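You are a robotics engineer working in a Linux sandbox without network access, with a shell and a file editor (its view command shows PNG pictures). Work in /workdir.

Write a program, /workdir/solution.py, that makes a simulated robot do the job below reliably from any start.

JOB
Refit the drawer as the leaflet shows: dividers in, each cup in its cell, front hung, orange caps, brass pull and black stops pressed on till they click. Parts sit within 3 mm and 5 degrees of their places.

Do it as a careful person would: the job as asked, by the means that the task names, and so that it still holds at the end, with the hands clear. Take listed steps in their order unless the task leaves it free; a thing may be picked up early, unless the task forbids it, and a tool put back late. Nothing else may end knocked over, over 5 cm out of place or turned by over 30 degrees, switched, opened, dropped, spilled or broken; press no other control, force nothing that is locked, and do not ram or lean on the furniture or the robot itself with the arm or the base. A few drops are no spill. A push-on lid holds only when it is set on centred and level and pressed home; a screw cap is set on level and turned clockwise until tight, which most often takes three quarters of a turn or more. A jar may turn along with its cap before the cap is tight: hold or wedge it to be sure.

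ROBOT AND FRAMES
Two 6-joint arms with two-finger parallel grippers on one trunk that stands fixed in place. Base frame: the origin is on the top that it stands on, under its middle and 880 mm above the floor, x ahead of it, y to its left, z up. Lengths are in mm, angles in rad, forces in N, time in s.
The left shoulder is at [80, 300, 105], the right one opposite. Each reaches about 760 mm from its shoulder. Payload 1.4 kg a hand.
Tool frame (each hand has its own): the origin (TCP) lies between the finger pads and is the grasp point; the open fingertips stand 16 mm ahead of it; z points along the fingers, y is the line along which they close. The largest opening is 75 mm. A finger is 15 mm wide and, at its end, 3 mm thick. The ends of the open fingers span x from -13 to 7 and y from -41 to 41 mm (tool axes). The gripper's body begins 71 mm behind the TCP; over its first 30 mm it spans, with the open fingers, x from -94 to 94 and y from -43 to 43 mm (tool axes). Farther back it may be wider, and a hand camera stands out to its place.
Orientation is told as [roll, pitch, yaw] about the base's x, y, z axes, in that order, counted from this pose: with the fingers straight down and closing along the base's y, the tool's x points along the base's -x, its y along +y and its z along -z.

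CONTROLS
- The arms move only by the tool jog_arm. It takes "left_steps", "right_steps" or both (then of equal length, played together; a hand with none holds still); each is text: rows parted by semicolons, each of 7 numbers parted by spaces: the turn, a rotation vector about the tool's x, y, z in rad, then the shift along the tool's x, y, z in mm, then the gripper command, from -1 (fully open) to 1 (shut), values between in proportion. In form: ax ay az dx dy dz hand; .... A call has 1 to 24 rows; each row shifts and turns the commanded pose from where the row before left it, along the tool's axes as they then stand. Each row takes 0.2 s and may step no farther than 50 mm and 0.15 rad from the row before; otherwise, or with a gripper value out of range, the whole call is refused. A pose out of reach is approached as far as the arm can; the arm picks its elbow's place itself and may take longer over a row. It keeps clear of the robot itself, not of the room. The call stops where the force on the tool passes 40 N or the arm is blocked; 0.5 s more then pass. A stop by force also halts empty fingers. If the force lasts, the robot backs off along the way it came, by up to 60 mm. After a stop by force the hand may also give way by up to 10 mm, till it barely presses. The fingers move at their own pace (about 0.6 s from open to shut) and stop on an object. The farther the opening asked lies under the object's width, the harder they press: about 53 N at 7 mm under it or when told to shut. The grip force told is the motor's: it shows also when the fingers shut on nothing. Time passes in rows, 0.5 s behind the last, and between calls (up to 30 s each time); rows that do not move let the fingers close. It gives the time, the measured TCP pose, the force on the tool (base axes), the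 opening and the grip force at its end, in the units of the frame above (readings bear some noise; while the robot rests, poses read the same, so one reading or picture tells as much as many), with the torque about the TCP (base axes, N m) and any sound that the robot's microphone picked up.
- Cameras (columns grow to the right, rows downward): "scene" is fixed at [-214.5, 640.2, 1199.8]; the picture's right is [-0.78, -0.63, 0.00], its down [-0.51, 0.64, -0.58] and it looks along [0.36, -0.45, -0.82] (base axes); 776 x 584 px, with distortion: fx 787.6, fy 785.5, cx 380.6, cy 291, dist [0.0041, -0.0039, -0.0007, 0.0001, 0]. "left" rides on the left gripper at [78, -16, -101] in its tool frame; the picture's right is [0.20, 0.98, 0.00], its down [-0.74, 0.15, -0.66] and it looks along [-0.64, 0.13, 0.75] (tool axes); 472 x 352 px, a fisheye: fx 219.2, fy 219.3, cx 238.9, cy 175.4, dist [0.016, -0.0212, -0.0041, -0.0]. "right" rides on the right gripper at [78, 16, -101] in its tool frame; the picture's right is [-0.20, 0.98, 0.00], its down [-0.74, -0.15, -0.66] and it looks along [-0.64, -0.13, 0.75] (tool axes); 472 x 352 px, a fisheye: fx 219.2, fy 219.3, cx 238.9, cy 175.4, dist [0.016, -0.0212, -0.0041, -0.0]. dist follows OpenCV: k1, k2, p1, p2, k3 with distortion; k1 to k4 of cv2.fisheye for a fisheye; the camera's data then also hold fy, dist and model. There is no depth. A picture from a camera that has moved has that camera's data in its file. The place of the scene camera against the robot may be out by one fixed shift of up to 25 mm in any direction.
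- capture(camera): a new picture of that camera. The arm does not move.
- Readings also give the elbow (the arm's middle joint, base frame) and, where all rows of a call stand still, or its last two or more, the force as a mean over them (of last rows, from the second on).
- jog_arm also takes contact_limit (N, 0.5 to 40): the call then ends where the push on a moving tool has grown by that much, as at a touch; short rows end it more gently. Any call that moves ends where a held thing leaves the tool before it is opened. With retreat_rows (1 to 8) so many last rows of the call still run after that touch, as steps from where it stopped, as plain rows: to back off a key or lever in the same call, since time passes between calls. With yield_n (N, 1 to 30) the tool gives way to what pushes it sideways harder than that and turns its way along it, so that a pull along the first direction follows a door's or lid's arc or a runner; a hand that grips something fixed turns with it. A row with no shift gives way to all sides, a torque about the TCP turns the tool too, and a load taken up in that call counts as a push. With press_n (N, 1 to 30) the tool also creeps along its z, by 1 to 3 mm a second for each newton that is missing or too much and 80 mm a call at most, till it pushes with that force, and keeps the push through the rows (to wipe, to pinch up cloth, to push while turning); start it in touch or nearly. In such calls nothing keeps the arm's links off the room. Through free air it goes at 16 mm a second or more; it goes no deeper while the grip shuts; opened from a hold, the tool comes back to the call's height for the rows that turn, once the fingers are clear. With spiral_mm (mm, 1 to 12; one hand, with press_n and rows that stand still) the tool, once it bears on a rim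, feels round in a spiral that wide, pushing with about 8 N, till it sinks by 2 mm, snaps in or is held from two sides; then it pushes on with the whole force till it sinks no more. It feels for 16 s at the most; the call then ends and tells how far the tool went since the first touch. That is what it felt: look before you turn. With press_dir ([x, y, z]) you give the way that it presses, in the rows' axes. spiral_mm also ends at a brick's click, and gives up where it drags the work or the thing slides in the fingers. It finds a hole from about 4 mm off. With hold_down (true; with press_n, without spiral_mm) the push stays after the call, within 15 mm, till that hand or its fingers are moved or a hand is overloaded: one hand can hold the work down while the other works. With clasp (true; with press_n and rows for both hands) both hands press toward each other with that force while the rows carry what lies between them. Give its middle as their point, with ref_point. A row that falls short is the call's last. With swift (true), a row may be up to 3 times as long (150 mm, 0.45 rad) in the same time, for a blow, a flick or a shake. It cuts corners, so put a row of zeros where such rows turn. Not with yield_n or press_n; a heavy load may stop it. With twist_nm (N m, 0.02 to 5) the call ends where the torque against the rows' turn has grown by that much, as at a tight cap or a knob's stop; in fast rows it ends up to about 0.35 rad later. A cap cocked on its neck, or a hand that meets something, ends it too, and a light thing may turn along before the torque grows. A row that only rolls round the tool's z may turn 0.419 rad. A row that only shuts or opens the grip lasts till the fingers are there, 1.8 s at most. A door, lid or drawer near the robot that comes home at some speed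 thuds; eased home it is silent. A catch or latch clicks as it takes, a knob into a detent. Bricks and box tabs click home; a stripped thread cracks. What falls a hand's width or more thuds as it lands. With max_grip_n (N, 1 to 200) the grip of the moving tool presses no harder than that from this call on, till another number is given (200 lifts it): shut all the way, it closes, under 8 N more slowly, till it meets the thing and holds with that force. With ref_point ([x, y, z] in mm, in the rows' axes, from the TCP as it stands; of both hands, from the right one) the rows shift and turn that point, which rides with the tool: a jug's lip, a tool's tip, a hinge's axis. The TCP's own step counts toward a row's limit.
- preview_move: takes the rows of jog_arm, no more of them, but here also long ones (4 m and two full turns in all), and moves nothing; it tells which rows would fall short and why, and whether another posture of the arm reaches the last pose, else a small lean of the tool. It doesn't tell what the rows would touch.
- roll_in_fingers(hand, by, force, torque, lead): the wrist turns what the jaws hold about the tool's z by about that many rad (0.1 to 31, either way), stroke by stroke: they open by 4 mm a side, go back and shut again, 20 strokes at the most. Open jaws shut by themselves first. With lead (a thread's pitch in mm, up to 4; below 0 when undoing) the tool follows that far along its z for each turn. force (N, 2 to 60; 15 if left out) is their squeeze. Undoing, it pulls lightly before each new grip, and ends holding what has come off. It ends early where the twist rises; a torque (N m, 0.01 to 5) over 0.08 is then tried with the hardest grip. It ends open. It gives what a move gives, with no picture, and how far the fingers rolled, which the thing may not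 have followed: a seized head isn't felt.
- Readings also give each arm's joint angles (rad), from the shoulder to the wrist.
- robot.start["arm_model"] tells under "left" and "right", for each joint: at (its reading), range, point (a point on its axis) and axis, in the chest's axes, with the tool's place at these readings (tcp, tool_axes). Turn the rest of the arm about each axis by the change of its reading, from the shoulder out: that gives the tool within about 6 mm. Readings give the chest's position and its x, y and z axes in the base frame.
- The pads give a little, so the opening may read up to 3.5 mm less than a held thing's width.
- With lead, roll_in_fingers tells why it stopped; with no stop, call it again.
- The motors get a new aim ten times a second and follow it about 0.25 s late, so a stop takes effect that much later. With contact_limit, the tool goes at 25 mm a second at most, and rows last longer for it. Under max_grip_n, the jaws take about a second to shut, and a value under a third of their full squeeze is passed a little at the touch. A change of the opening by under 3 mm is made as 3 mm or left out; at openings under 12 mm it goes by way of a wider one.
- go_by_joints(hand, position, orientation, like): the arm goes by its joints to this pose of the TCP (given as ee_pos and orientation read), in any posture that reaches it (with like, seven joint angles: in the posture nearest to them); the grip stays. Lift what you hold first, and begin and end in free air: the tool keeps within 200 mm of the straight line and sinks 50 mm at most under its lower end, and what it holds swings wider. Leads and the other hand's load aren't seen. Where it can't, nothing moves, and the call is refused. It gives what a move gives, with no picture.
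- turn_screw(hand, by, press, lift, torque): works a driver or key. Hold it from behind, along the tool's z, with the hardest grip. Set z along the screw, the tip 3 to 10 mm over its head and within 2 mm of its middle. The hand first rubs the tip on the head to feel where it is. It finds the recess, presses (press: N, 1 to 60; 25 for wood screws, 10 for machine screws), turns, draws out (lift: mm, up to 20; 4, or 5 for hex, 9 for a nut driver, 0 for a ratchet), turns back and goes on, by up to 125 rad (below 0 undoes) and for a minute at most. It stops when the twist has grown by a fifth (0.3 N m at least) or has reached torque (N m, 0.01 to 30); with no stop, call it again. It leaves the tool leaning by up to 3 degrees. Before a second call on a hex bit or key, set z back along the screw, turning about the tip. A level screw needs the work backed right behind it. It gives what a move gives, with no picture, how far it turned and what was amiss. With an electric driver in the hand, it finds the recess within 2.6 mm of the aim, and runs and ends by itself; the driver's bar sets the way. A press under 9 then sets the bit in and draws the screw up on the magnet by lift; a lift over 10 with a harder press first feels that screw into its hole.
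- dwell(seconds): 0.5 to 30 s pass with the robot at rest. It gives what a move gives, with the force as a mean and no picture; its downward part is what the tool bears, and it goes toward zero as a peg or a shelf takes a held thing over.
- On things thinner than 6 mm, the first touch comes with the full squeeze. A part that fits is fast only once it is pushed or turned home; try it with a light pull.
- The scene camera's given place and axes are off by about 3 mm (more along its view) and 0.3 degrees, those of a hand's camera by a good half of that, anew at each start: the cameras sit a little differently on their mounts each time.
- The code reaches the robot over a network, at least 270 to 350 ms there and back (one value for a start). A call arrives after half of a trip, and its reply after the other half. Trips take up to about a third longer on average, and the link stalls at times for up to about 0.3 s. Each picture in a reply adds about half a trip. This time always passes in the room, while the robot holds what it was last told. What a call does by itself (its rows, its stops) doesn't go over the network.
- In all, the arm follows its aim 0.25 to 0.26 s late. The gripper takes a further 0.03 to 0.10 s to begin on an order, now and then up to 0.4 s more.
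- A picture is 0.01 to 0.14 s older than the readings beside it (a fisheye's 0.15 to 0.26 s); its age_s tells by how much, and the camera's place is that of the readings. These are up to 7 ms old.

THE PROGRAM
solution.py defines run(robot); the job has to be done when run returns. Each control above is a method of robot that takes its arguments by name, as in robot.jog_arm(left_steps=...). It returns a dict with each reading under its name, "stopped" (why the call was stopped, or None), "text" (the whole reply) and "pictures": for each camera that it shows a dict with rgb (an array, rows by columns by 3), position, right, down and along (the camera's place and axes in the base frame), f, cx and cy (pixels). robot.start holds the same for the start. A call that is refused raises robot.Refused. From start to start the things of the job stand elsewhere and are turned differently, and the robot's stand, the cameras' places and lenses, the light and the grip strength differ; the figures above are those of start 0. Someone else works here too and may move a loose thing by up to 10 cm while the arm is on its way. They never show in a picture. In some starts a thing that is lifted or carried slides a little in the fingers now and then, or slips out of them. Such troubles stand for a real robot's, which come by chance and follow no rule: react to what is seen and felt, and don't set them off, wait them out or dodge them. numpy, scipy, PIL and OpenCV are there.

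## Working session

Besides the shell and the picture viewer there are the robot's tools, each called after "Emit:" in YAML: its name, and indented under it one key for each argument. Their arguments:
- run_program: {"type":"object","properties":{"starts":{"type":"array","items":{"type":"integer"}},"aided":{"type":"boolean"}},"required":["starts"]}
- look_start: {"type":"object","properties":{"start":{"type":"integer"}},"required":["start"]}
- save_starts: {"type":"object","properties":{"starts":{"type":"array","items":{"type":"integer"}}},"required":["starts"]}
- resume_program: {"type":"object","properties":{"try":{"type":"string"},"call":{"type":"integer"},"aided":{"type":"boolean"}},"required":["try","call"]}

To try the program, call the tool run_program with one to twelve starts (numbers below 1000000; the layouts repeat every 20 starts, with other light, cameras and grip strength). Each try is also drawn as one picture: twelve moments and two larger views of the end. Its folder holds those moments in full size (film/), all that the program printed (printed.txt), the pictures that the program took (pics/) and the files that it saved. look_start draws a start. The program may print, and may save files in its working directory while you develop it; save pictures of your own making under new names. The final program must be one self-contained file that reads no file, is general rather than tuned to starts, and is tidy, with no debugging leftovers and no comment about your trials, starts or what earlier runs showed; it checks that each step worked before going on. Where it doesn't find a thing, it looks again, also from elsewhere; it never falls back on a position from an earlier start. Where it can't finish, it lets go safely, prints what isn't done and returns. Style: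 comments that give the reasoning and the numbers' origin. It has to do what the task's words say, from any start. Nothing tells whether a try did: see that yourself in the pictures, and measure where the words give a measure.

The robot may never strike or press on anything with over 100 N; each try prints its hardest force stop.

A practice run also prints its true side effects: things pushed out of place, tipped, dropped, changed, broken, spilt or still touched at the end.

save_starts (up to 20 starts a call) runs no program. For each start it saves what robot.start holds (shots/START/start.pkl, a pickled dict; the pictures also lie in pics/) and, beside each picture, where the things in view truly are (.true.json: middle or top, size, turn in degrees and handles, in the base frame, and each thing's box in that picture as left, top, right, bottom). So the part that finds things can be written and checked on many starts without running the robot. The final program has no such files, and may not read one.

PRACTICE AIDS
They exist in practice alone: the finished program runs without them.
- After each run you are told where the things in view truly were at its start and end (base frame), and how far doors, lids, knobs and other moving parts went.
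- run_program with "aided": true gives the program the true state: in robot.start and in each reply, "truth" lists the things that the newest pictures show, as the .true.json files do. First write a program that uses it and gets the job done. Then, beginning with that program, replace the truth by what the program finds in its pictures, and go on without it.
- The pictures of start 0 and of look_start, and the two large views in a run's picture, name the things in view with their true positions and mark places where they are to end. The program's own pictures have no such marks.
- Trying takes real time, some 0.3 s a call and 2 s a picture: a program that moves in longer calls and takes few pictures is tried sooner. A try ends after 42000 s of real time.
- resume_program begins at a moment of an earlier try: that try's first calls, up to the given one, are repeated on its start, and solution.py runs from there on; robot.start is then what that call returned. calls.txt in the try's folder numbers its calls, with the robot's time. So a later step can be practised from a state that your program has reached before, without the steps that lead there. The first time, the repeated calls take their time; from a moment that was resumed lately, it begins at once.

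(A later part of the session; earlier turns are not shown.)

```bash
cd /workdir; cat src/b_kit.py; cat src/g_job.py
```

```text
# ---------------------------------------------------------------- the kit
# Sizes are the kit's own, in mm. The kit's frame has its origin on the table under the
# drawer's middle, x toward the drawer's back and z up.

BOARD, FLOOR, RIM = 16.0, 30.0, 85.8        # heights: work board, drawer floor, wall tops
LONG_GROOVES, SHORT_GROOVES = (34, -34), (-90, -30, 30, 90)
FRONT_STUDS = [(-87, -126), (-87, 126)]
BACK_STUDS = [(108, -120), (108, 120)]
FRONT_STUD_TOP, BACK_STUD_TOP = 99.0, 95.0

# The parts' colours in the hand cameras, as logarithms: red over green, blue over green, brightness.
COLOURS = dict(red=(1.07, -0.13, 4.0), blue=(-0.46, 0.54, 4.0), yellow=(0.3, -1.1, 4.3),
               white=(0.05, -0.08, 4.9), orange=(0.47, -0.58, 4.9), black=(0.08, -0.04, 4.1),
               brass=(0.24, -0.64, 4.8), sage=(-0.03, -0.12, 5.2), walnut=(0.33, -0.27, 4.4),
               birch=(0.27, -0.38, 5.0))
COLOUR_SCATTER = np.array([0.08, 0.1, 0.35])


def spans(half, cuts, width):
    """What is left of -half..half between cuts of this width."""
    ends = [-half] + [c + s * width / 2 for c in sorted(cuts) for s in SIDES] + [half]
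    return list(zip(ends[::2], ends[1::2]))


def make_drawer():
    """200 x 300 inside; 8 mm walls lined with 4 mm plates, whose 6.6 mm gaps are the grooves."""
    drawer = Thing("drawer")
    outline = [(112, 162), (112, -162), (-112, -162), (-112, 162), (112, 162)]
    for z in (24, RIM):
        drawer.line(*[(x, y, z) for x, y in outline])
    drawer.block((-112, 112), (-162, 162), (BOARD, FLOOR))
    for x, y in outline[1:]:
        drawer.line((x, y, 24), (x, y, RIM))
    for s in SIDES:
        drawer.block((104 * s, 112 * s), (-162, 162), (FLOOR, RIM))
        drawer.block((-112, 112), (154 * s, 162 * s), (FLOOR, RIM))
        for a, b in spans(150, SHORT_GROOVES, 6.6):
            drawer.block((100 * s, 104 * s), (a, b), (FLOOR, RIM - 2))
            drawer.line((100 * s, a, RIM - 5), (100 * s, a, FLOOR), (100 * s, b, FLOOR),
                        (100 * s, b, RIM - 5))
            drawer.line((100 * s, a + 3, RIM), (100 * s, b - 3, RIM))
        for a, b in spans(100, LONG_GROOVES, 6.6):
            drawer.block((a, b), (150 * s, 154 * s), (FLOOR, RIM - 2))
            drawer.line((a, 150 * s, RIM - 5), (a, 150 * s, FLOOR), (b, 150 * s, FLOOR),
                        (b, 150 * s, RIM - 5))
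            drawer.line((a + 3, 150 * s, RIM), (b - 3, 150 * s, RIM))
        # The corner blocks that carry the front's studs.
        drawer.block((-100, -75), (114 * s, 150 * s), (FLOOR, RIM))
        drawer.line((-75, 114 * s, FLOOR), (-75, 114 * s, RIM))
        for z in (FLOOR, RIM):
            drawer.line((-100, 114 * s, z), (-75, 114 * s, z), (-75, 150 * s, z))
    for x, y in FRONT_STUDS:
        drawer.post(x, y, (RIM, FRONT_STUD_TOP - 2), 2.9)
    for x, y in BACK_STUDS:
        drawer.post(x, y, (RIM, BACK_STUD_TOP - 2), 2.9)
    return drawer


def make_board():
    """The work board with the blocks that hold the drawer and the leaflet's plinth."""
    board = Thing("board")
    board.block((-147, 210), (-430, 430), (0, BOARD))
    board.line((-147, -430, BOARD), (-147, 430, BOARD))
    board.block((-1000, 1000), (-1000, 1000), (-50, 0))
    board.block((124, 300), (-199.3, 199.3), (BOARD, 60))
    for s in SIDES:
        board.line((124, 199.3 * s, 60), (124, 199.3 * s, BOARD), (200, 199.3 * s, BOARD))
        board.box((-87, -37), (162 * s, 174.3 * s), (BOARD, 40.5))
        board.box((43, 93), (162 * s, 174.3 * s), (BOARD, 40.5))
        board.block((-122, -112), (85 * s, 135 * s), (BOARD, 25))
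    return board


# The leaflet's plan "from above": where it shows the drawer's middle (y, z), and its scale.
PLAN_MIDDLE, PLAN_SCALE = np.array([-101, 51.4]), 0.259
CELLS = np.array(list(itertools.product((-68.5, 0, 68.5), (-120, -60, 0, 60, 120))))


def make_leaflet():
    """It leans back by 30 degrees; its frame has z up the sheet and x into it."""
    leaflet = Thing("leaflet")
    leaflet.block((0, 10), (-210.8, 210.8), (0, 300))
    leaflet.line((0, -210.8, 280), (0, -210.8, 0), (0, 210.8, 0), (0, 210.8, 280))
    leaflet.pose = frame((127.2, 0, 64.5), (0, np.pi / 6, 0))
    return leaflet


def make_hand(opening):
    """A gripper in its tool frame: wedge fingers that flare on the side away from the camera."""
    hand = Thing("hand")
    for s in SIDES:
        def across(thickness):
            return s * opening / 2, s * (opening / 2 + thickness)
        hand.block((-6, 5), across(3), (16, 0), (-13, 7), across(6), spacing=6)
        hand.block((-13, 7), across(6), (0, -45), (-47, 10), across(19), spacing=8)
        hand.block((-47, 10), across(19), (-45, -72), (-94, 11), across(27), spacing=20)
    hand.block((-94, 3), (-46, 46), (-72, -100), spacing=30)
    hand.block((-76, -12), (-32, 32), (-100, -260), spacing=60)
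    return hand


class Grip:
    """A tool pose in a part's frame, and the part's width between the pads.

    The open hand may come down shy of that pose, along its closing line; the fingers then
    slide the part over as they shut.
    """

    def __init__(self, pose, width, cost=0.0, shy=0.0):
        self.pose, self.width, self.cost = pose, width, cost + abs(shy) / 10
        self.taking = pose @ frame((0, shy, 0))
        self.wide = min(width + 2 * max(10, abs(shy) + 6), 75)      # the opening to take it
        self.narrow = min(width + 9, 75)                            # and to let go of it


class Part(Thing):
    """A thing to fit. Its frame has z up and its origin in the middle of its underside."""

    def __init__(self, name, size, colour):
        super().__init__(name)
        self.size, self.colour = np.array(size, float), COLOURS[colour]
        # Errors of place are judged at its marks, and its colour at its patches.
        self.marks = np.array([(i, j, 0) for i in SIDES for j in SIDES]) * self.size / 2
        self.patches = np.vstack([self.marks * share for share in (0, 0.25, 0.5)]) + (0, 0, size[2])
        self.turns = (0, np.pi)         # turns about z that leave it looking the same
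        self.squeeze = 200              # N; 200 is the full grip
        self.give = 4.5                 # mm that the opening may read under its width
        self.weight = 0.3               # N
        self.stands = (0,)              # how far above the board it may be stored
        self.holders = Thing("holders")     # what it is stored in, which stays behind
        self.movable = False            # it stands free, so that someone may shift it
        self.small = max(size) < 25     # in the hand, the fingers hide it from the other hand's camera
        self.pokes = []                 # for a push fit: tool poses whose shut fingertips press it home
        self.grips = []
        self.lift = size[2] + 22        # so far up it is clear of its neighbours
        self.gate = RIM - FLOOR         # how far above its place it may first catch on something
        self.sway = (7, 7)              # mm along its x and y by which it is stirred where it catches
        self.entry = None               # poses against its place: it arrives, is measured, goes in
        self.found = False              # its pose is known well enough to keep clear of it
        self.known = False              # its pose is measured and it has not been touched since
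        self.goes = 0                   # how often it was tried in vain in the present grip
        self.snapped = False            # it was heard to snap home
        self.placed = False

    def add_grips(self, height, ahead, widths, tilts, shies=(0,)):
        """Grips from above. The point of the pads that is so far ahead of the tool's origin
        comes to this height; widths maps the hand's yaw to the part's width that way."""
        self.grips += [Grip(hand_pose((0, 0, height), yaw, tilt) @ frame((0, 0, -ahead)), width, abs(tilt), shy)
                       for (yaw, width), tilt, shy in itertools.product(widths.items(), tilts, shies)]

    def add_pokes(self, x):
        """The fingers end in an arc of about 8 mm radius, whose middle comes over this x."""
        self.pokes = [Grip(hand_pose((x, 0, self.size[2] + 8), yaw, tilt) @ frame((0.5, 0, -8)), 0, 2 * tilt)
                      for yaw in np.arange(12) * np.pi / 6 for tilt in (0, 0.1, 0.2, 0.3, 0.4)]

    def set_entry(self, *waypoints):
        """Waypoints are a shift along its x, a height over the gate, and a dip of its x end."""
        self.entry = np.array([frame((x, 0, self.gate + z), (0, dip, 0)) for x, z, dip in waypoints])


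def make_divider(name, length, notches, notch_z):
    """6 x 36 mm strips with 6.6 mm notches that reach half way, from notch_z."""
    part = Part(name, (length, 6, 36), "walnut")
    part.block((-length / 2, length / 2), (-3, 3), (18, 36 - notch_z))
    for y in (-3, 3):
        part.line((-length / 2, y, notch_z), (-length / 2, y, 36 - notch_z),
                  (length / 2, y, 36 - notch_z), (length / 2, y, notch_z))
    for a, b in spans(length / 2, notches, 6.6):
        part.block((a, b), (-3, 3), (18, notch_z))
        part.line(*[(x, y, notch_z) for x, y in ((a, -3), (b, -3), (b, 3), (a, 3), (a, -3))])
    for x, y in itertools.product(notches, (-3, 3)):
        part.line((x - 3.3, y, notch_z), (x - 3.3, y, 18), (x + 3.3, y, 18), (x + 3.3, y, notch_z))
    for s in SIDES:
        part.line((s * length / 2, -3, 36 - notch_z), (s * length / 2, 3, 36 - notch_z))
    part.patches[:, 2] -= 6
    part.add_grips(27, 0, {0: 6, np.pi: 6}, (0.18, 0.26, 0.35, 0.44, 0.53, 0.62))
    # Level, it has only 1 mm to spare at either end. So one end goes in first, aimed at the
    # middle of its 4 mm deep groove, and is pushed to that groove's bottom to clear the other.
    dip = 12 / length
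    # The arm's friction swallows some 4 mm of that push.
    part.set_entry((-1.5, 32, dip), (-1.5, 12, dip), (-1.5, 0, dip), (5.5, 0, dip), (5.5, -5, 0), (1, -8, 0))
    return part


def make_cup(colour):
    """Thin-walled, with rounded corners; it narrows by 2.8 mm a side toward its foot."""
    part = Part(colour + " cup", (60, 52, 52), colour)
    for x, y in ((30, 22), (26, 26)):
        part.block((2.8 - x, x - 2.8), (2.8 - y, y - 2.8), (0, 51), (-x, x), (-y, y))
    for x, y, z in ((30.3, 26.3, 52), (27.8, 23.8, 52), (27.3, 23.3, 0)):
        for s in SIDES:
            part.line((4 - x, s * y, z), (x - 4, s * y, z))
            part.line((s * x, 4 - y, z), (s * x, y - 4, z))
    for i, j in itertools.product(SIDES, SIDES):
        ends = np.linspace((23.4 * i, 19.4 * j, 2), (26.2 * i, 22.2 * j, 50), 4)
        part.posts += [(ends[k:k + 2], 4) for k in range(3)]
    part.squeeze, part.movable = 14, True
    # The fingertips stay above the dividers, whose tops are 16 mm under a seated cup's rim.
    part.add_grips(47, 10, {0: 52, np.pi: 52, np.pi / 2: 60, -np.pi / 2: 60}, (0, 0.15, 0.3, 0.45, 0.6))
    part.set_entry((0, 26, 0), (0, 6, 0), (0, -8, 0))
    return part


def make_plug(name, colour, diameter, height, bevel, stud, give):
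    """A cap or a stop: round, with a hole from below."""
    part = Part(name, (diameter, diameter, height), colour)
    part.post(0, 0, (0.5, height - bevel), diameter / 2)
    part.ring(0, 0, 0.3, diameter / 2)
    part.ring(0, 0, height - bevel / 2, (diameter - bevel) / 2)
    part.marks = np.array([(0, 0, 0), (0, 0, height)])
    part.turns = np.arange(12) * np.pi / 6
    part.weight, part.movable = 0.05, True
    part.add_pokes(0)
    # The fingertips stay 4 mm above its underside, so that they don't land before it is home.
    part.add_grips(9.5, 11, {yaw: diameter for yaw in part.turns}, (0, 0.15, 0.3, 0.45, 0.6))
    part.gate, part.give = stud, give
    part.set_entry((0, 32, 0), (0, 5, 0), (0, -6, 0))
    return part


BRACKET_UNDERSIDE, BRACKET_TOP = 56.8, 59.6     # above the front's lower edge


def make_front():
    """The front panel, with two brackets toward x and two pins for the pull."""
    part = Part("front", (18, 360, 85), "sage")
    part.box((-9, 9), (-180, 180), (0, 85))
    for s in SIDES:
        part.box((9, 44), (115 * s, 137 * s), (BRACKET_UNDERSIDE, BRACKET_TOP))
        part.box((9, 11.5), (115 * s, 137 * s), (BRACKET_TOP, 77))
        part.ring(34, 126 * s, BRACKET_TOP, 3.4)
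        part.post(0, 22 * s, (85, 91), 2)
        part.holders.block((-15, 15), (86 * s, 104 * s), (0, 26))
    part.turns, part.weight = (0,), 3.0
    # The fingertips stay above the drawer's front wall, which ends 28 mm under the hung front's top.
    part.add_grips(78, 0, {np.pi / 2: 18, -np.pi / 2: 18}, (0, 0.15, 0.3, 0.45))
    # It comes from ahead of the drawer and is laid against its wall, which squares it to the studs.
    part.lift, part.gate, part.sway = 45, FRONT_STUD_TOP - RIM, (0, 10)
    part.set_entry((-22, 18, 0), (-4, 6, 0), (2, 5, 0), (2, -7, 0))
    return part


PULL_HOLES, PULL_SEAT = 6.8, 10.0       # where its holes are in x, and its seat above its lips' ends


def make_pull():
    """A channel with 2.5 mm lips. Its thick half, with two holes, lies on the front's top edge."""
    part = Part("brass pull", (40.4, 72, 15.6), "brass")
    part.block((-20.2, 20.2), (-36, 36), (13, 15.6))
    part.block((-2.5, 20.2), (-36, 36), (PULL_SEAT, 15.6))
    profile = [(-20.2, 15.6), (-20.2, 0), (-17.7, 0), (-17.7, 13), (-2.5, 13), (-2.5, PULL_SEAT),
               (17.7, PULL_SEAT), (17.7, 0), (20.2, 0), (20.2, 15.6), (-20.2, 15.6)]
    for s in SIDES:
        part.block((17.7 * s, 20.2 * s), (-36, 36), (0, 13))
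        part.line(*[(x, 36 * s, z) for x, z in profile])
        part.ring(PULL_HOLES, 22 * s, 15.6, 2.6)
        for z in (0, 15.6):
            part.line((20.2 * s, -36, z), (20.2 * s, 36, z))
    part.holders.block((-2, 16), (-30, 30), (-6, PULL_SEAT))
    part.turns, part.weight, part.stands = (0,), 1.0, (6, 0)
    part.add_pokes(PULL_HOLES)
    part.add_grips(8, 9, {np.pi / 2: 40.4, -np.pi / 2: 40.4}, (-0.3, -0.15, 0, 0.15, 0.3),
                   shies=(0, -5, 5, -10, 10))
    part.gate = 7                       # the pins stand 7 mm over the hung front
    part.set_entry((0, 25, 0), (0, 8, 0), (0, -5, 0))
    return part

# ---------------------------------------------------------------- the job

CUP_COLOURS = ("red", "blue", "yellow", "white")
FRONT_PLACE = upright(-121, 0, RIM - BRACKET_UNDERSIDE)
CAP_SEAT = FRONT_PLACE[2, 3] + BRACKET_TOP


class Job(Fitter):

    def __init__(self, robot):
        self.front = make_front()
        parts = [self.front]
        parts += [make_divider("long divider", 306, SHORT_GROOVES, 36) for _ in LONG_GROOVES]
        parts += [make_divider("short divider", 206, LONG_GROOVES, 0) for _ in SHORT_GROOVES]
        parts += [make_cup(colour) for colour in CUP_COLOURS] + [make_pull()]
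        parts += [make_plug("orange cap", "orange", 16, 16, 2, FRONT_STUD_TOP - CAP_SEAT, 4.5) for _ in FRONT_STUDS]
        parts += [make_plug("black stop", "black", 18, 14, 0.6, BACK_STUD_TOP - RIM, 8) for _ in BACK_STUDS]
        super().__init__(robot, parts)
        self.plan = {}

    def survey(self):
        views = []
        for arm in self.arms:
            arm.sync()
            arm.set_opening(0)
            arm.slide(raised(arm.tool(), 20), 60)
            arm.follow([arm.solve(hand_pose((0, 190 * arm.sign, 165), -1.4 * arm.sign, 0.1))], FAST)
            views.append(self.look(arm))
            self.go(arm, arm.solve(hand_pose((-20, 70 * arm.sign, 150), -0.3 * arm.sign, 0.15)))
            views.append(self.look(arm))
            arm.home = arm.solve(hand_pose((0, 300 * arm.sign, 160), 0, 0.1))
            spots = np.mgrid[-140:210:25, 190:441:25, 50:51].reshape(3, -1).T * (1., arm.sign, 1)
            for _ in range(5):
                views.append(self.scout(arm, spots, views))
            self.go(arm, arm.home)
        for kind in dict.fromkeys(part.name for part in self.parts):
            twins = [part for part in self.parts if part.name == kind]
            self.detect(twins, views, BOARD + np.array(twins[0].stands))
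        for part in self.parts:
            if part.found:
                part.holders.pose = part.pose
                self.fixed.append(part.holders)

        self.read_plan(views)

    def read_plan(self, views):
        """Tell from the leaflet's plan which cell each cup belongs in."""
        patch = np.array(list(itertools.product((-10, 0, 10), repeat=2)))
        on_sheet = PLAN_MIDDLE + PLAN_SCALE * (CELLS[:, None] + patch)[..., ::-1]
        points = carry(self.leaflet.pose, np.insert(on_sheet, 0, -0.5, axis=2))
        for _ in range(4):
            hues = np.array([colour_at(cell, views, solids_of(self.fixed))[:2] for cell in points])
            hues -= np.median(hues, 0)      # most cells show the bare wood, in the same light
            for colour in CUP_COLOURS:
                printed = 0.55 * np.subtract(COLOURS[colour], COLOURS["birch"])[:2]     # print is paler
                misses = norm(hues - printed, axis=1)
                if misses.min() < norm(printed) / 2:
                    self.plan[colour] = CELLS[misses.argmin()]
            if len({tuple(cell) for cell in self.plan.values()}) == len(CUP_COLOURS):
                return
            self.plan, views = {}, [self.scout(self.right, points[:, 4], views) for _ in range(2)]
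        raise Setback("the leaflet's plan cannot be read")

    def find(self, part):
        """Look for a part round where it last was, then over the whole board and the table before it."""
        spots, views = np.mgrid[-240:210:25, -437:440:25, 50:51].reshape(3, -1).T * 1.0, []
        distances = norm(spots[:, :2] - part.pose[:2, 3], axis=1)
        near = spots[distances < distances.min() + 130]
        for spots, arms in ((near, [self.left if near[:, 1].mean() > 0 else self.right]), (spots, self.arms)):
            for arm in arms:
                views += [self.scout(arm, spots, views) for _ in range(3 + len(arms) // 2)]
                self.make_way()
            self.detect([part], views, [*BOARD + np.array(part.stands), 0, FLOOR])
            if part.found:
                return
        raise Setback("the %s cannot be found" % part.name)

    def steps(self):
        yield self.survey
        for x in LONG_GROOVES:
            yield lambda: self.install("long divider", upright(x, 0, FLOOR, np.pi / 2))
        for y in SHORT_GROOVES:
            yield lambda: self.install("short divider", upright(0, y, FLOOR))
        # From the back, so that the hands reach over no cup.
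        for colour, (x, y) in sorted(self.plan.items(), key=lambda entry: -entry[1][0]):
            yield lambda: self.install(colour + " cup", upright(x, y, FLOOR))
        yield lambda: self.install("front", FRONT_PLACE)
        for x, y in FRONT_STUDS:
            yield lambda: self.install("orange cap", upright(x, y, CAP_SEAT))
        yield lambda: self.install("brass pull", self.front.pose @ frame((-PULL_HOLES, 0, 85 - PULL_SEAT)))
        for x, y in BACK_STUDS:
            yield lambda: self.install("black stop", upright(x, y, RIM))

    def finish(self):
        """Put down what a hand still holds, bring the hands clear and tell what is left to do."""
        for _ in range(3):
            try:
                self.recover()
                for arm in self.arms:
                    if arm.load:
                        self.put_away(arm)
                self.make_way()
                break
            except Setback as setback:
                self.note(setback)
        left = [part.name for part in self.parts if not part.placed]
        print("Not fitted: %s." % ", ".join(left) if left else "The drawer is refitted.")


def run(robot):
    job = Job(robot)
    try:
        for step in job.steps():
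            step()
    except Setback as setback:
        print("Giving up, since %s." % setback)
    job.finish()
```

```bash
cd /workdir; cat src/c_vision.py; cat src/e_bench.py
```

```text
# ---------------------------------------------------------------- pictures

def camera_pose(picture):
    pose = frame(picture["position"])
    u, _, vt = np.linalg.svd(np.array([picture["right"], picture["down"], picture["along"]]).T)
    pose[:3, :3] = u @ vt
    return pose


class Lens:
    """A hand camera's fisheye."""

    def __init__(self, picture):
        self.focal = np.array([picture["f"], picture["fy"]])
        self.centre = np.array([picture["cx"], picture["cy"]])
        self.dist = np.r_[np.asarray(picture["dist"])[::-1], 1]
        self.shape = picture["rgb"].shape[:2]

    def project(self, points):
        off_axis = norm(points[..., :2], axis=-1) + 1e-9
        angle = np.arctan2(off_axis, points[..., 2])
        bounded = np.minimum(angle, 1.2)            # the polynomial folds back farther out
        scale = angle * np.polyval(self.dist, bounded ** 2) / off_axis
        return points[..., :2] * scale[..., None] * self.focal + self.centre

    def mask(self, hand, mount):
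        """The pixels that show the room: inside the image circle and beside the own hand."""
        covered = np.zeros(self.shape, np.uint8)
        weights = np.linspace(0, 1, 5)[:, None, None, None]
        for corners in carry(inv(mount), hand.corners):
            filled = (corners[:, None] * weights + corners[None] * (1 - weights)).reshape(-1, 3)
            cv2.fillConvexPoly(covered, cv2.convexHull(self.project(filled).astype(np.int32)), 1)
        free = np.zeros(self.shape, np.uint8)
        cv2.circle(free, tuple(int(v) for v in self.centre), 228, 1, -1)
        free[:2] = free[-2:] = free[:, :2] = free[:, -2:] = 0
        return (free > 0) & (cv2.dilate(covered, np.ones((5, 5), np.uint8)) == 0)


class View:
    """A camera at a pose in the kit's frame, with or without a picture."""

    def __init__(self, lens, pose, mask, rgb=None):
        self.lens, self.pose, self.mask = lens, pose, mask
        if rgb is not None:
            # Logarithms make a contrast the same in light and shade; colour counts double,
            # since shadows change it little.
            self.logs = np.log(rgb.astype(np.float32) + 12)
            self.tones = 2 * self.logs - self.logs.mean(2, keepdims=True)

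    def pixels(self, points):
        return self.lens.project((points - self.pose[:3, 3]) @ self.pose[:3, :3])

    def shows(self, points, solids):
        """Which points are in the picture with nothing in front of them."""
        column, row = np.rint(self.pixels(points)).astype(int).T
        seen = self.mask[row.clip(0, self.mask.shape[0] - 1), column.clip(0, self.mask.shape[1] - 1)]
        seen[seen] = ~hidden(points[seen], self.pose[:3, 3], solids)
        return seen

    def detail(self, points):
        """How well it shows level edges at these points: best from 150 mm or less, straight above."""
        rays = self.pose[:3, 3] - points
        distance = norm(rays, axis=-1)
        return np.minimum(150 / distance, 1) * np.maximum(rays[..., 2], 0) / distance

    def visible_edges(self, things, solids):
        edges = np.concatenate([thing.edges(self.pose[:3, 3]) for thing in things])
        for share in (0.15, 0.85):
            edges = edges[self.shows(edges[:, 0] * share + edges[:, 1] * (1 - share), solids)]
        return edges[norm(self.pixels(edges[:, 0]) - self.pixels(edges[:, 1]), axis=1) > 2]

    def slopes(self, edges, centre):
        """Per edge piece: pixels that it moves sideways for each mm and rad of a motion about
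        centre, its normal in the picture, and a weight that grows with its length there."""
        along = self.pixels(edges[:, 1]) - self.pixels(edges[:, 0])
        length = norm(along, axis=1) + 1e-9
        normal = along[:, ::-1] * (-1, 1) / length[:, None]
        middle = edges.mean(1)
        moves = self.pixels(middle[:, None] + 0.01 * np.eye(3)) - self.pixels(middle)[:, None]
        slope = (moves * normal[:, None]).sum(2) / 0.01
        return np.hstack([slope, np.cross(middle - centre, slope)]), normal, np.minimum(length / 12, 1)

    def contrasts(self, edges, normal, reach, step):
        """Per edge piece: the contrast across it at offsets from -reach to reach pixels."""
        shares = np.linspace(0.12, 0.88, 7)[:, None]
        spots = self.pixels(edges[:, :1] * (1 - shares) + edges[:, 1:] * shares)
        offsets = np.arange(-reach - 1, reach + 1.01, step)
        grid = (spots[:, :, None] + offsets[:, None] * normal[:, None, None]).astype(np.float32)
        if not len(edges):
            return np.zeros((0, len(offsets) - round(2 / step)))
        tones = cv2.remap(self.tones, grid.reshape(-1, len(offsets), 2), None, cv2.INTER_CUBIC,
                          borderMode=cv2.BORDER_REPLICATE).reshape(*grid.shape[:3], 3).mean(1)
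        span = round(2 / step)
        return norm(tones[:, span:] - tones[:, :-span], axis=2) / np.sqrt(3)


PIXEL_NOISE = 0.5       # how well one edge piece is located, in pixels


def probe(sights, move, centre, reach, step):
    """Slopes, weights and contrasts of the edges of all sights (view, edges) after a motion."""
    found = []
    for view, edges in sights:
        edges = carry(move, edges)
        slopes, normal, weight = view.slopes(edges, centre)
        found.append((slopes, weight, view.contrasts(edges, normal, reach, step)))
    return [np.concatenate(column) for column in zip(*found)]


def rough_fit(sights, centre, spread):
    """Search the motions that the covariance spread allows, from blurred to sharp contrasts."""
    root = np.linalg.cholesky(spread)
    slopes = np.concatenate([view.slopes(edges, centre)[0] for view, edges in sights]) @ root
    blur = np.percentile(norm(slopes, axis=1), 80)
    reach = int(np.clip(3 * blur + 10, 12, 45))
    _, weight, contrast = probe(sights, np.eye(4), centre, reach, 1.0)
    contrast = contrast / (contrast + 0.15)         # a faint edge counts nearly like a strong one
    slopes, rows = slopes.astype(np.float32), np.arange(len(slopes)) * (2 * reach + 1)
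    tries, scatter = RNG.normal(size=(3000, 6)).astype(np.float32), 0.5
    for width in np.geomspace(np.clip(blur / 3, 1, 3), 0.7, 7):
        ridge = gaussian_filter1d(contrast, width, axis=1)
        ridge = (ridge - uniform_filter1d(ridge, 21, axis=1)) * weight[:, None] * width
        ridge[:, [0, -1]] = 0
        offsets = (tries @ slopes.T + (reach + 0.5)).astype(np.int32).clip(0, 2 * reach)
        score = ridge.ravel()[rows + offsets].sum(1) - 0.15 * (tries ** 2).sum(1)
        best = tries[np.argsort(-score)[:80]]
        noise = RNG.normal(size=(1600, 6)) * RNG.uniform(0.1, 1, (1600, 1)) * scatter
        tries = np.concatenate([best, np.repeat(best, 20, 0) + noise]).astype(np.float32)
        scatter *= 0.62
    return root @ best[0]


def register(sights, centre, spread):
    """Find the motion about centre that lays the edges on those in the pictures.

    Gives the motion (shift and turn), the information that the pictures hold about it, and for
    each edge piece how surely it has found a partner, and the most that this could be.
    """
    count = sum(len(edges) for _, edges in sights)
    if count < 4:
        return np.zeros(6), np.zeros((6, 6)), np.zeros(count), np.zeros(count)
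    step = rough_fit(sights, centre, spread)
    for widths in ((1.5, 1.2, 1.0), (0.8, 0.6, 0.6, 0.6)):
        slopes, weight, contrast = probe(sights, motion(step, centre), centre + step[:3], 5, 0.5)
        before, here, after = contrast[:, :-2], contrast[:, 1:-1], contrast[:, 2:]
        peak = (here > before) & (here >= after) & (here > 0.03)
        shift = 0.5 * (before - after) / np.minimum(before - 2 * here + after, -1e-9)
        place = (np.arange(1, contrast.shape[1] - 1) + np.where(peak, shift, 0)) * 0.5 - 5
        strength = np.where(peak, here / (here + 0.12), 0)
        rows, more = np.arange(len(slopes)), np.zeros(6)
        for width in widths:
            odds = strength * np.exp(-0.5 * ((place - (slopes @ more)[:, None]) / width) ** 2)
            partner = odds.argmax(1)
            trust = weight * odds[rows, partner] ** 2 / (odds.sum(1) + 1e-9)
            information = slopes.T @ (slopes * trust[:, None]) / PIXEL_NOISE ** 2
            pull = slopes.T @ (trust * place[rows, partner]) / PIXEL_NOISE ** 2
            more = np.linalg.solve(information + inv(spread), pull - inv(spread) @ step)
        step = gap(frame(centre), frame(centre + step[:3] + more[:3], more[3:]) @ frame(turn=step[3:]))
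    return step, information, trust, weight


def spread_of(shifts, turns, axes=np.eye(3)):
    """The covariance of a pose with these standard errors along and about the given axes."""
    both = np.kron(np.eye(2), axes)
    return both @ np.diag(np.r_[shifts, turns] ** 2) @ both.T



CELL = 1.5      # mm per cell of a map
MAP = np.stack(np.meshgrid(np.arange(384) * CELL - 280, np.arange(640) * CELL - 480, indexing="ij"), -1)


def edge_map(views, height):
    """The edges that the views show on a level plane; only those at that height add up.

    An edge is a complex number with twice its normal's angle, so that its sign doesn't matter.
    """
    points, total, weights = np.dstack([MAP, np.full(MAP.shape[:2], height)]), 0, 0.5
    for view in views:
        pixels = view.pixels(points).astype(np.float32)
        tones = cv2.GaussianBlur(cv2.remap(view.tones, pixels, None, cv2.INTER_LINEAR), (0, 0), 0.7)
        along_x, along_y = np.gradient(tones, axis=(0, 1))
        edges = ((along_x + 1j * along_y) ** 2).mean(2)
        weight = view.detail(points) * cv2.remap(view.mask.astype(np.uint8), pixels, None, cv2.INTER_NEAREST)
        total, weights = total + weight * edges / (np.abs(edges) + 0.05 ** 2), weights + weight
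    return total / weights


def matches(edges, outline, yaws, count):
    """The likeliest places (x, y, yaw) of an outline of level edge pieces on a map, with scores."""
    spectrum, scores = fft2(edges.astype(np.complex64)), []
    shares = np.linspace(0.05, 0.95, 10)[:, None, None]
    for yaw in yaws:
        turned = carry(upright(0, 0, 0, yaw), outline)
        along = (turned[:, 1] - turned[:, 0]) @ (1, 1j, 0)
        cells = np.rint((turned[:, 0] * shares + turned[:, 1] * (1 - shares)) / CELL).astype(int)
        stamp = np.zeros(edges.shape, np.complex64)
        np.add.at(stamp, (cells[..., 0], cells[..., 1]), np.tile(-along ** 2 / np.abs(along), (10, 1)))
        scores.append(ifft2(spectrum * fft2(stamp).conj()).real / (10 * np.abs(along).sum()))
    best = np.max(scores, 0)
    peaks = np.argwhere(best == maximum_filter(best, 9))
    peaks = peaks[np.argsort(-best[tuple(peaks.T)])[:count]]
    return [(*MAP[i, j], yaws[np.argmax([score[i, j] for score in scores])], best[i, j]) for i, j in peaks]


def colour_at(points, views, solids):
    """The middling colour at some points, as logarithms: red and blue over green, brightness."""
    samples = [np.zeros((0, 3))]
    for view in views:
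        column, row = np.rint(view.pixels(points[view.shows(points, solids)])).astype(int).T
        samples.append(view.logs[row, column])
    samples = np.concatenate(samples) @ np.array([(1, -1, 0), (0, -1, 1), (1 / 3, 1 / 3, 1 / 3)]).T
    return np.median(samples, 0) if len(samples) else np.full(3, np.nan)

# ---------------------------------------------------------------- looking and planning

LIMIT_MARGIN = 0.07     # rad kept from the joints' limits, for the commands that run ahead
TRANSIT_ROOM = 14       # mm kept from everything on fast moves
FAST, SLOW = 160, 16    # mm/s: through free air, and close to the work
GOOD_VIEW, FAIR_VIEW = 0.33, 0.26   # shares of the edges found; a wrong pose gets up to about 0.2
PART_SURE, PART_SEEN = 0.42, 0.24   # the same for a part


def resting_doubt(part, shift):
    """A part that stands on something can hardly tilt or change its height. A long one's place
    along its length is vague, since only its short ends tell it."""
    shifts = shift * np.maximum(part.size[:2] / 100, 1)
    return spread_of((*shifts, 0.4), (0.004, 0.004, shift / part.size.max()), part.pose[:3, :3])


class Bench:
    """What is known of the kit and both arms, and how to look and move among it."""

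    def __init__(self, robot, parts):
        self.arms = self.left, self.right = Arm(robot, "left"), Arm(robot, "right")
        self.drawer, self.board, self.leaflet = make_drawer(), make_board(), make_leaflet()
        self.fixed = [self.drawer, self.board, self.leaflet]
        self.parts = parts

    def other(self, arm):
        return self.right if arm is self.left else self.left

    def obstacles(self, arm, but=()):
        """The solids around an arm, not counting its own hand."""
        things = self.fixed + [part for part in self.parts if part.found] + self.other(arm).bodies()
        return solids_of([thing for thing in things if thing not in but])

    def screens(self, arm, part):
        """What may hide a part's edges from an arm's camera, the part itself included."""
        return np.concatenate([self.obstacles(arm, but=[part]), part.solids()])

    def no_go(self, arm):
        """The obstacles, and the 100 mm round each part that someone may have shifted."""
        solids = [self.obstacles(arm, but=[arm.load])]
        for part in self.parts:
            if part.found and part.movable and not part.placed and part is not arm.load:
                zone, (x, y, z) = Thing("zone"), part.pose[:3, 3]
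                zone.block((x - 130, x + 130), (y - 130, y + 130), (0, z + part.size[2]), spacing=300)
                solids.append(zone.solids())
        return np.concatenate(solids)

    # -- pictures

    def look(self, arm):
        """Take a picture, and correct the arm's model by where the known things are in it."""
        rgb = arm.snap()
        spread = arm.camera_spread()
        view = View(arm.lens, arm.camera(), arm.mask, rgb)
        fit, pose, information = self.locate(arm, view, spread)
        if fit < GOOD_VIEW:
            # Try from other poses that the doubt allows; this is how the kit is first found.
            start, tries = view.pose, 60 if spread[0, 0] > 10 ** 2 else 6
            for step in RNG.multivariate_normal(np.zeros(6), spread, tries):
                view.pose = motion(step, start[:3, 3]) @ start
                fit, pose, information = max((fit, pose, information),
                                             self.locate(arm, view, spread), key=lambda f: f[0])
                if fit >= GOOD_VIEW:
                    break
        view.located = fit >= FAIR_VIEW
        if view.located:
            arm.learn(pose, information)
        view.pose, view.arm = pose if view.located else arm.camera(), arm
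        return view

    def locate(self, arm, view, spread):
        """The camera's pose that fits the picture best, searched near the view's present one."""
        landmarks = self.fixed + [part for part in self.parts if part.known]
        solids, pose = self.obstacles(arm), view.pose
        # One search reaches about 8 mm and 0.04 rad; after a long step, search again.
        scale = np.minimum(1, np.array([8, 8, 8, 0.04, 0.04, 0.04]) / np.sqrt(np.diag(spread)))
        spread = spread * np.outer(scale, scale)
        for _ in range(1 if scale.min() == 1 else 2):
            sights = [(view, view.visible_edges(landmarks, solids))]
            step, information, matched, total = register(sights, view.pose[:3, 3], spread)
            view.pose = inv(motion(step, view.pose[:3, 3])) @ view.pose
        view.pose, pose = pose, view.pose
        return matched.sum() / (total.sum() + 10), pose, information     # a few edges fit anywhere

    def measure(self, part, views, spread):
        """Fit a part's pose to the views; spread is the doubt about it. Gives how well it fits."""
        sights = [(view, view.visible_edges([part], self.screens(view.arm, part))) for view in views]
        edges = np.concatenate([np.zeros((0, 2, 3))] + [edges for _, edges in sights])
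        step, _, matched, total = register(sights, part.pose[:3, 3], spread)
        self.put(part, motion(step, part.pose[:3, 3]) @ part.pose)
        # Long edges fit a wrong part, place or way round too; ends, notches and brackets don't.
        across = np.abs(unit(edges[:, 1] - edges[:, 0]) @ part.pose[:3, part.size.argmax()]) < 0.9
        return (matched.sum() / (total.sum() + 0.5) + matched[across].sum() / (total[across].sum() + 1)) / 2

    def put(self, part, pose):
        part.pose = pose
        for arm in self.arms:
            if arm.load is part:
                arm.in_hand = inv(arm.hand.pose) @ pose

    def search(self, part, views, spread, tries=20):
        """Measure from several first guesses and keep the best, since one edge looks like the next."""
        start, fits = part.pose, []
        for step in [np.zeros(6), *RNG.multivariate_normal(np.zeros(6), spread, tries)]:
            part.pose = motion(step, start[:3, 3]) @ start
            self.measure(part, views, spread / 4)
            fit = self.measure(part, views, spread / 16)
            away = gap(start, part.pose)
            fits.append((fit - away @ inv(spread) @ away / 300, fit, part.pose))
        _, fit, pose = max(fits, key=lambda one: one[0])
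        self.put(part, pose)
        return fit

    def detect(self, twins, views, grounds):
        """Find parts of one kind that stand at one of these heights: by the outline of their
        tops, their colour, then all their edges."""
        part, tries = twins[0], []
        top = part.lines[(part.lines[..., 2] > part.size[2] - 1.5).all(1)]
        yaws = np.arange(0, np.pi, 3 * CELL / part.size.max()) if len(part.turns) <= 2 else [0]
        solids = solids_of(self.fixed + [one for one in self.parts if one.found])
        for ground in grounds:
            edges = edge_map(views, ground + top[..., 2].mean())
            for x, y, yaw, score in matches(edges, top, yaws, 20 + 8 * len(twins)):
                for flip in (0, np.pi) if len(part.turns) == 1 else (0,):
                    part.pose = upright(x, y, ground, yaw + flip)
                    patches = carry(part.pose, part.patches)
                    near = [view for view in views if view.detail(patches).mean() > 0.15]
                    strangeness = norm((colour_at(patches, near, solids) - part.colour) / COLOUR_SCATTER)
                    borne = room(carry(part.pose, part.marks * (0.5, 0.5, 0)), solids).max() < max(part.stands) + 1
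                    if strangeness < 3.5 and borne and room(patches, solids).min() > 0:
                        self.measure(part, near, resting_doubt(part, 4))
                        fit = self.measure(part, near, resting_doubt(part, 1))
                        tries.append((2 * fit + score - strangeness / 25, part.pose, near))
        twins = list(twins)
        for _, pose, near in sorted(tries, key=lambda one: -one[0])[:4 + 6 * len(twins)]:
            if twins and room(carry(pose, part.patches), solids).min() > 3:
                twins[-1].pose = pose
                if self.search(twins[-1], near, resting_doubt(twins[-1], 4)) > PART_SEEN:
                    twin = twins.pop()
                    twin.found = twin.known = True
                    solids = np.concatenate([solids, twin.solids()])

    def postures(self, arm, tools, works=()):
        """Those of the tool poses that an arm can take in free air, and its angles there.

        The other hand is to have room at its tool poses in works.
        """
        angles, other = arm.solve(tools), self.other(arm)
        usable = np.flatnonzero(arm.margin(angles) > LIMIT_MARGIN)
        usable = usable[arm.elbow_room(angles[usable]) > 10]
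        skins = carry(tools[usable], arm.hand.skin)
        clear = room(skins, self.no_go(arm)).min(1) > TRANSIT_ROOM + 6
        for work in [other.hand.pose, *works]:
            solids = solids_of([other.hand, other.forearm]) @ other.hand.pose @ inv(work)
            clear &= room(skins, solids).min(1) > 50
        return tools[usable[clear]], angles[usable[clear]]

    def look_from(self, arm, choices, works=()):
        """Look from the first of these postures that there is a way to."""
        other = self.other(arm)
        for angles in choices[:12]:
            path = self.route(arm, angles)
            if path is not None and len(works):
                # The other hand is to have 15 mm to spare, for its commands run ahead of it.
                nearer = frame(15 * unit(arm.tool(angles)[:3, 3] - works[0, :3, 3]))
                work = other.solve(nearer @ works, other.angles)
                if not arm.can_follow(path[::-2][::-1], other, work[other.margin(work) > 0]):
                    continue
            if path is not None:
                self.travel(arm, path)
                return self.look(arm)
        raise Setback("the %s arm finds no place to look from" % arm.side)

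    def view_of(self, arm, part, spread, views=(), works=()):
        """Look at a part from where that adds most to the views of it."""
        count, centre = 3000, carry(part.pose, part.size[None] * (0, 0, 0.5))[0]
        for farthest in (320, 320, 350, 400):
            tools = hand_pose((0, 0, 0), RNG.uniform(-np.pi, np.pi, count), RNG.uniform(-0.3, 0.7, count))
            # The part is to appear beside or below the fingers.
            spots = unit(RNG.uniform((-1.1, -0.7, 1), (1.1, 0.4, 1), (count, 3)))
            spots *= RNG.uniform(130, farthest, (count, 1))
            tools[:, :3, 3] = centre - carry(tools @ arm.seat(), spots[:, None])[:, 0]
            # Each arm stays on its own side, so that they never cross.
            tools, angles = self.postures(arm, tools[(tools[:, 1, 3] - centre[1]) * arm.sign > -60], works)
            if len(tools) >= 15:
                break
            count *= 2
        solids = {one: self.screens(one, part) for one in self.arms}

        def told(view, owner):
            slopes, _, weight = view.slopes(view.visible_edges([part], solids[owner]), part.pose[:3, 3])
            return slopes.T @ (slopes * weight[:, None])

        known, costs = inv(spread) + sum(told(view, view.arm) for view in views), []
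        for tool, way in zip(tools, norm(angles - arm.angles, axis=1)):
            doubt = np.diag(inv(known + told(View(arm.lens, tool @ arm.seat(), arm.mask), arm)))
            error = np.sqrt(doubt[:3].sum() + doubt[3:].sum() * (part.size.max() / 3) ** 2)
            costs.append(error * (1 + 0.15 * way))
        return self.look_from(arm, angles[np.argsort(costs)], works)

    def scout(self, arm, spots, views):
        """Look down on the spots that the views have shown least, from above all parts."""
        count = 2500
        points = RNG.uniform((-190, -30, 145), (200, 420, 190), (count, 3)) * (1, arm.sign, 1)
        tools, angles = self.postures(arm, hand_pose(points, RNG.uniform(-np.pi, np.pi, count),
                                                     RNG.uniform(-0.3, 0.4, count)))
        solids, rim = solids_of(self.fixed), self.drawer.lines.mean(1)[::4]
        shown = np.reshape([view.detail(spots) * view.shows(spots, solids) for view in views], (-1, len(spots)))
        eyes, gains = np.reshape([view.pose[:3, 3] for view in views], (-1, 3)), []
        for tool, way in zip(tools, norm(angles - arm.angles, axis=1)):
            view = View(arm.lens, tool @ arm.seat(), arm.mask)
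            # A second picture from nearly the same place tells little.
            seen = (0.4 + 4 * np.exp(-norm(eyes - view.pose[:3, 3], axis=1) / 50)) @ shown
            gain = np.sqrt(seen + view.detail(spots) * view.shows(spots, solids)) - np.sqrt(seen)
            # Without the drawer in it, a picture cannot be located.
            gains.append(gain.sum() * min(view.shows(rim, solids).sum() / 30, 1) ** 2 / (1 + 0.1 * way))
        return self.look_from(arm, angles[np.argsort(gains)[::-1]])

    # -- routes

    def route(self, arm, goal):
        """A path of angles to goal that keeps hand and load clear, or None.

        It is the straight one, bent by two sine waves per joint, which a random search adapts.
        """
        skin = arm.hand.skin
        if arm.load:
            skin = np.vstack([skin, carry(arm.in_hand, arm.load.skin)])
        solids, start = self.no_go(arm), arm.angles
        span = norm(goal - start)
        shares = np.linspace(0, 1, int(np.clip(span / 0.08, 8, 23)))[:, None]
        waves = np.sin(np.pi * shares * (1, 2))
        direct = start + shares * (goal - start)
        low = np.minimum(arm.limits[0] + LIMIT_MARGIN, np.minimum(start, goal))
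        high = np.maximum(arm.limits[1] - LIMIT_MARGIN, np.maximum(start, goal))

        def spare(paths):
            return np.stack([room(carry(arm.tool(paths), skin), solids).min(-1) - TRANSIT_ROOM,
                             arm.elbow_room(paths) / 2], -1)

        # Where an end is tight, the path may be as tight near that end.
        ends = np.minimum(spare(direct[[0, -1]]) - 1, 0)
        fade = np.clip(1 - shares * span / 0.5, 0, 1)
        allowed = np.minimum(ends[0] * fade, ends[1] * fade[::-1])
        bends, scatter = np.zeros((1, 2, 6)), np.array([0.25, 0.2, 0.2, 0.25, 0.2, 0.45])
        for _ in range(9):
            paths = np.clip(direct + waves @ bends, low, high)
            short = np.maximum(allowed - spare(paths), 0)
            order = np.argsort(short.sum((1, 2)) + 8 * norm(bends, axis=(1, 2)))
            if short[order[0]].max() < 1:
                break
            best = bends[order[:4]]
            noise = RNG.normal(size=(32, 2, 6)) * scatter * [[1], [0.5]]
            bends, scatter = np.concatenate([best, best[RNG.integers(len(best), size=32)] + noise]), scatter * 0.8
        path, short = paths[order[0], 1:], short[order[0]]
        return path if short[:, 0].max() < TRANSIT_ROOM / 3 and arm.can_follow(path) else None

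    def travel(self, arm, path):
        if path is None:
            raise Setback("the %s arm finds no clear way" % arm.side)
        if not arm.synced:
            arm.sync()
        arm.follow(path, FAST, settle=1)

    def go(self, arm, angles):
        if norm(angles - arm.angles) > 0.03:
            self.travel(arm, self.route(arm, angles))

    def make_way(self):
        """Bring the empty hands home. One may be able to leave only after the other."""
        for arm in self.arms * 2:
            if not arm.load and norm(arm.home - arm.angles) > 0.1:
                path = self.route(arm, arm.home)
                if path is not None:
                    self.travel(arm, path)
```

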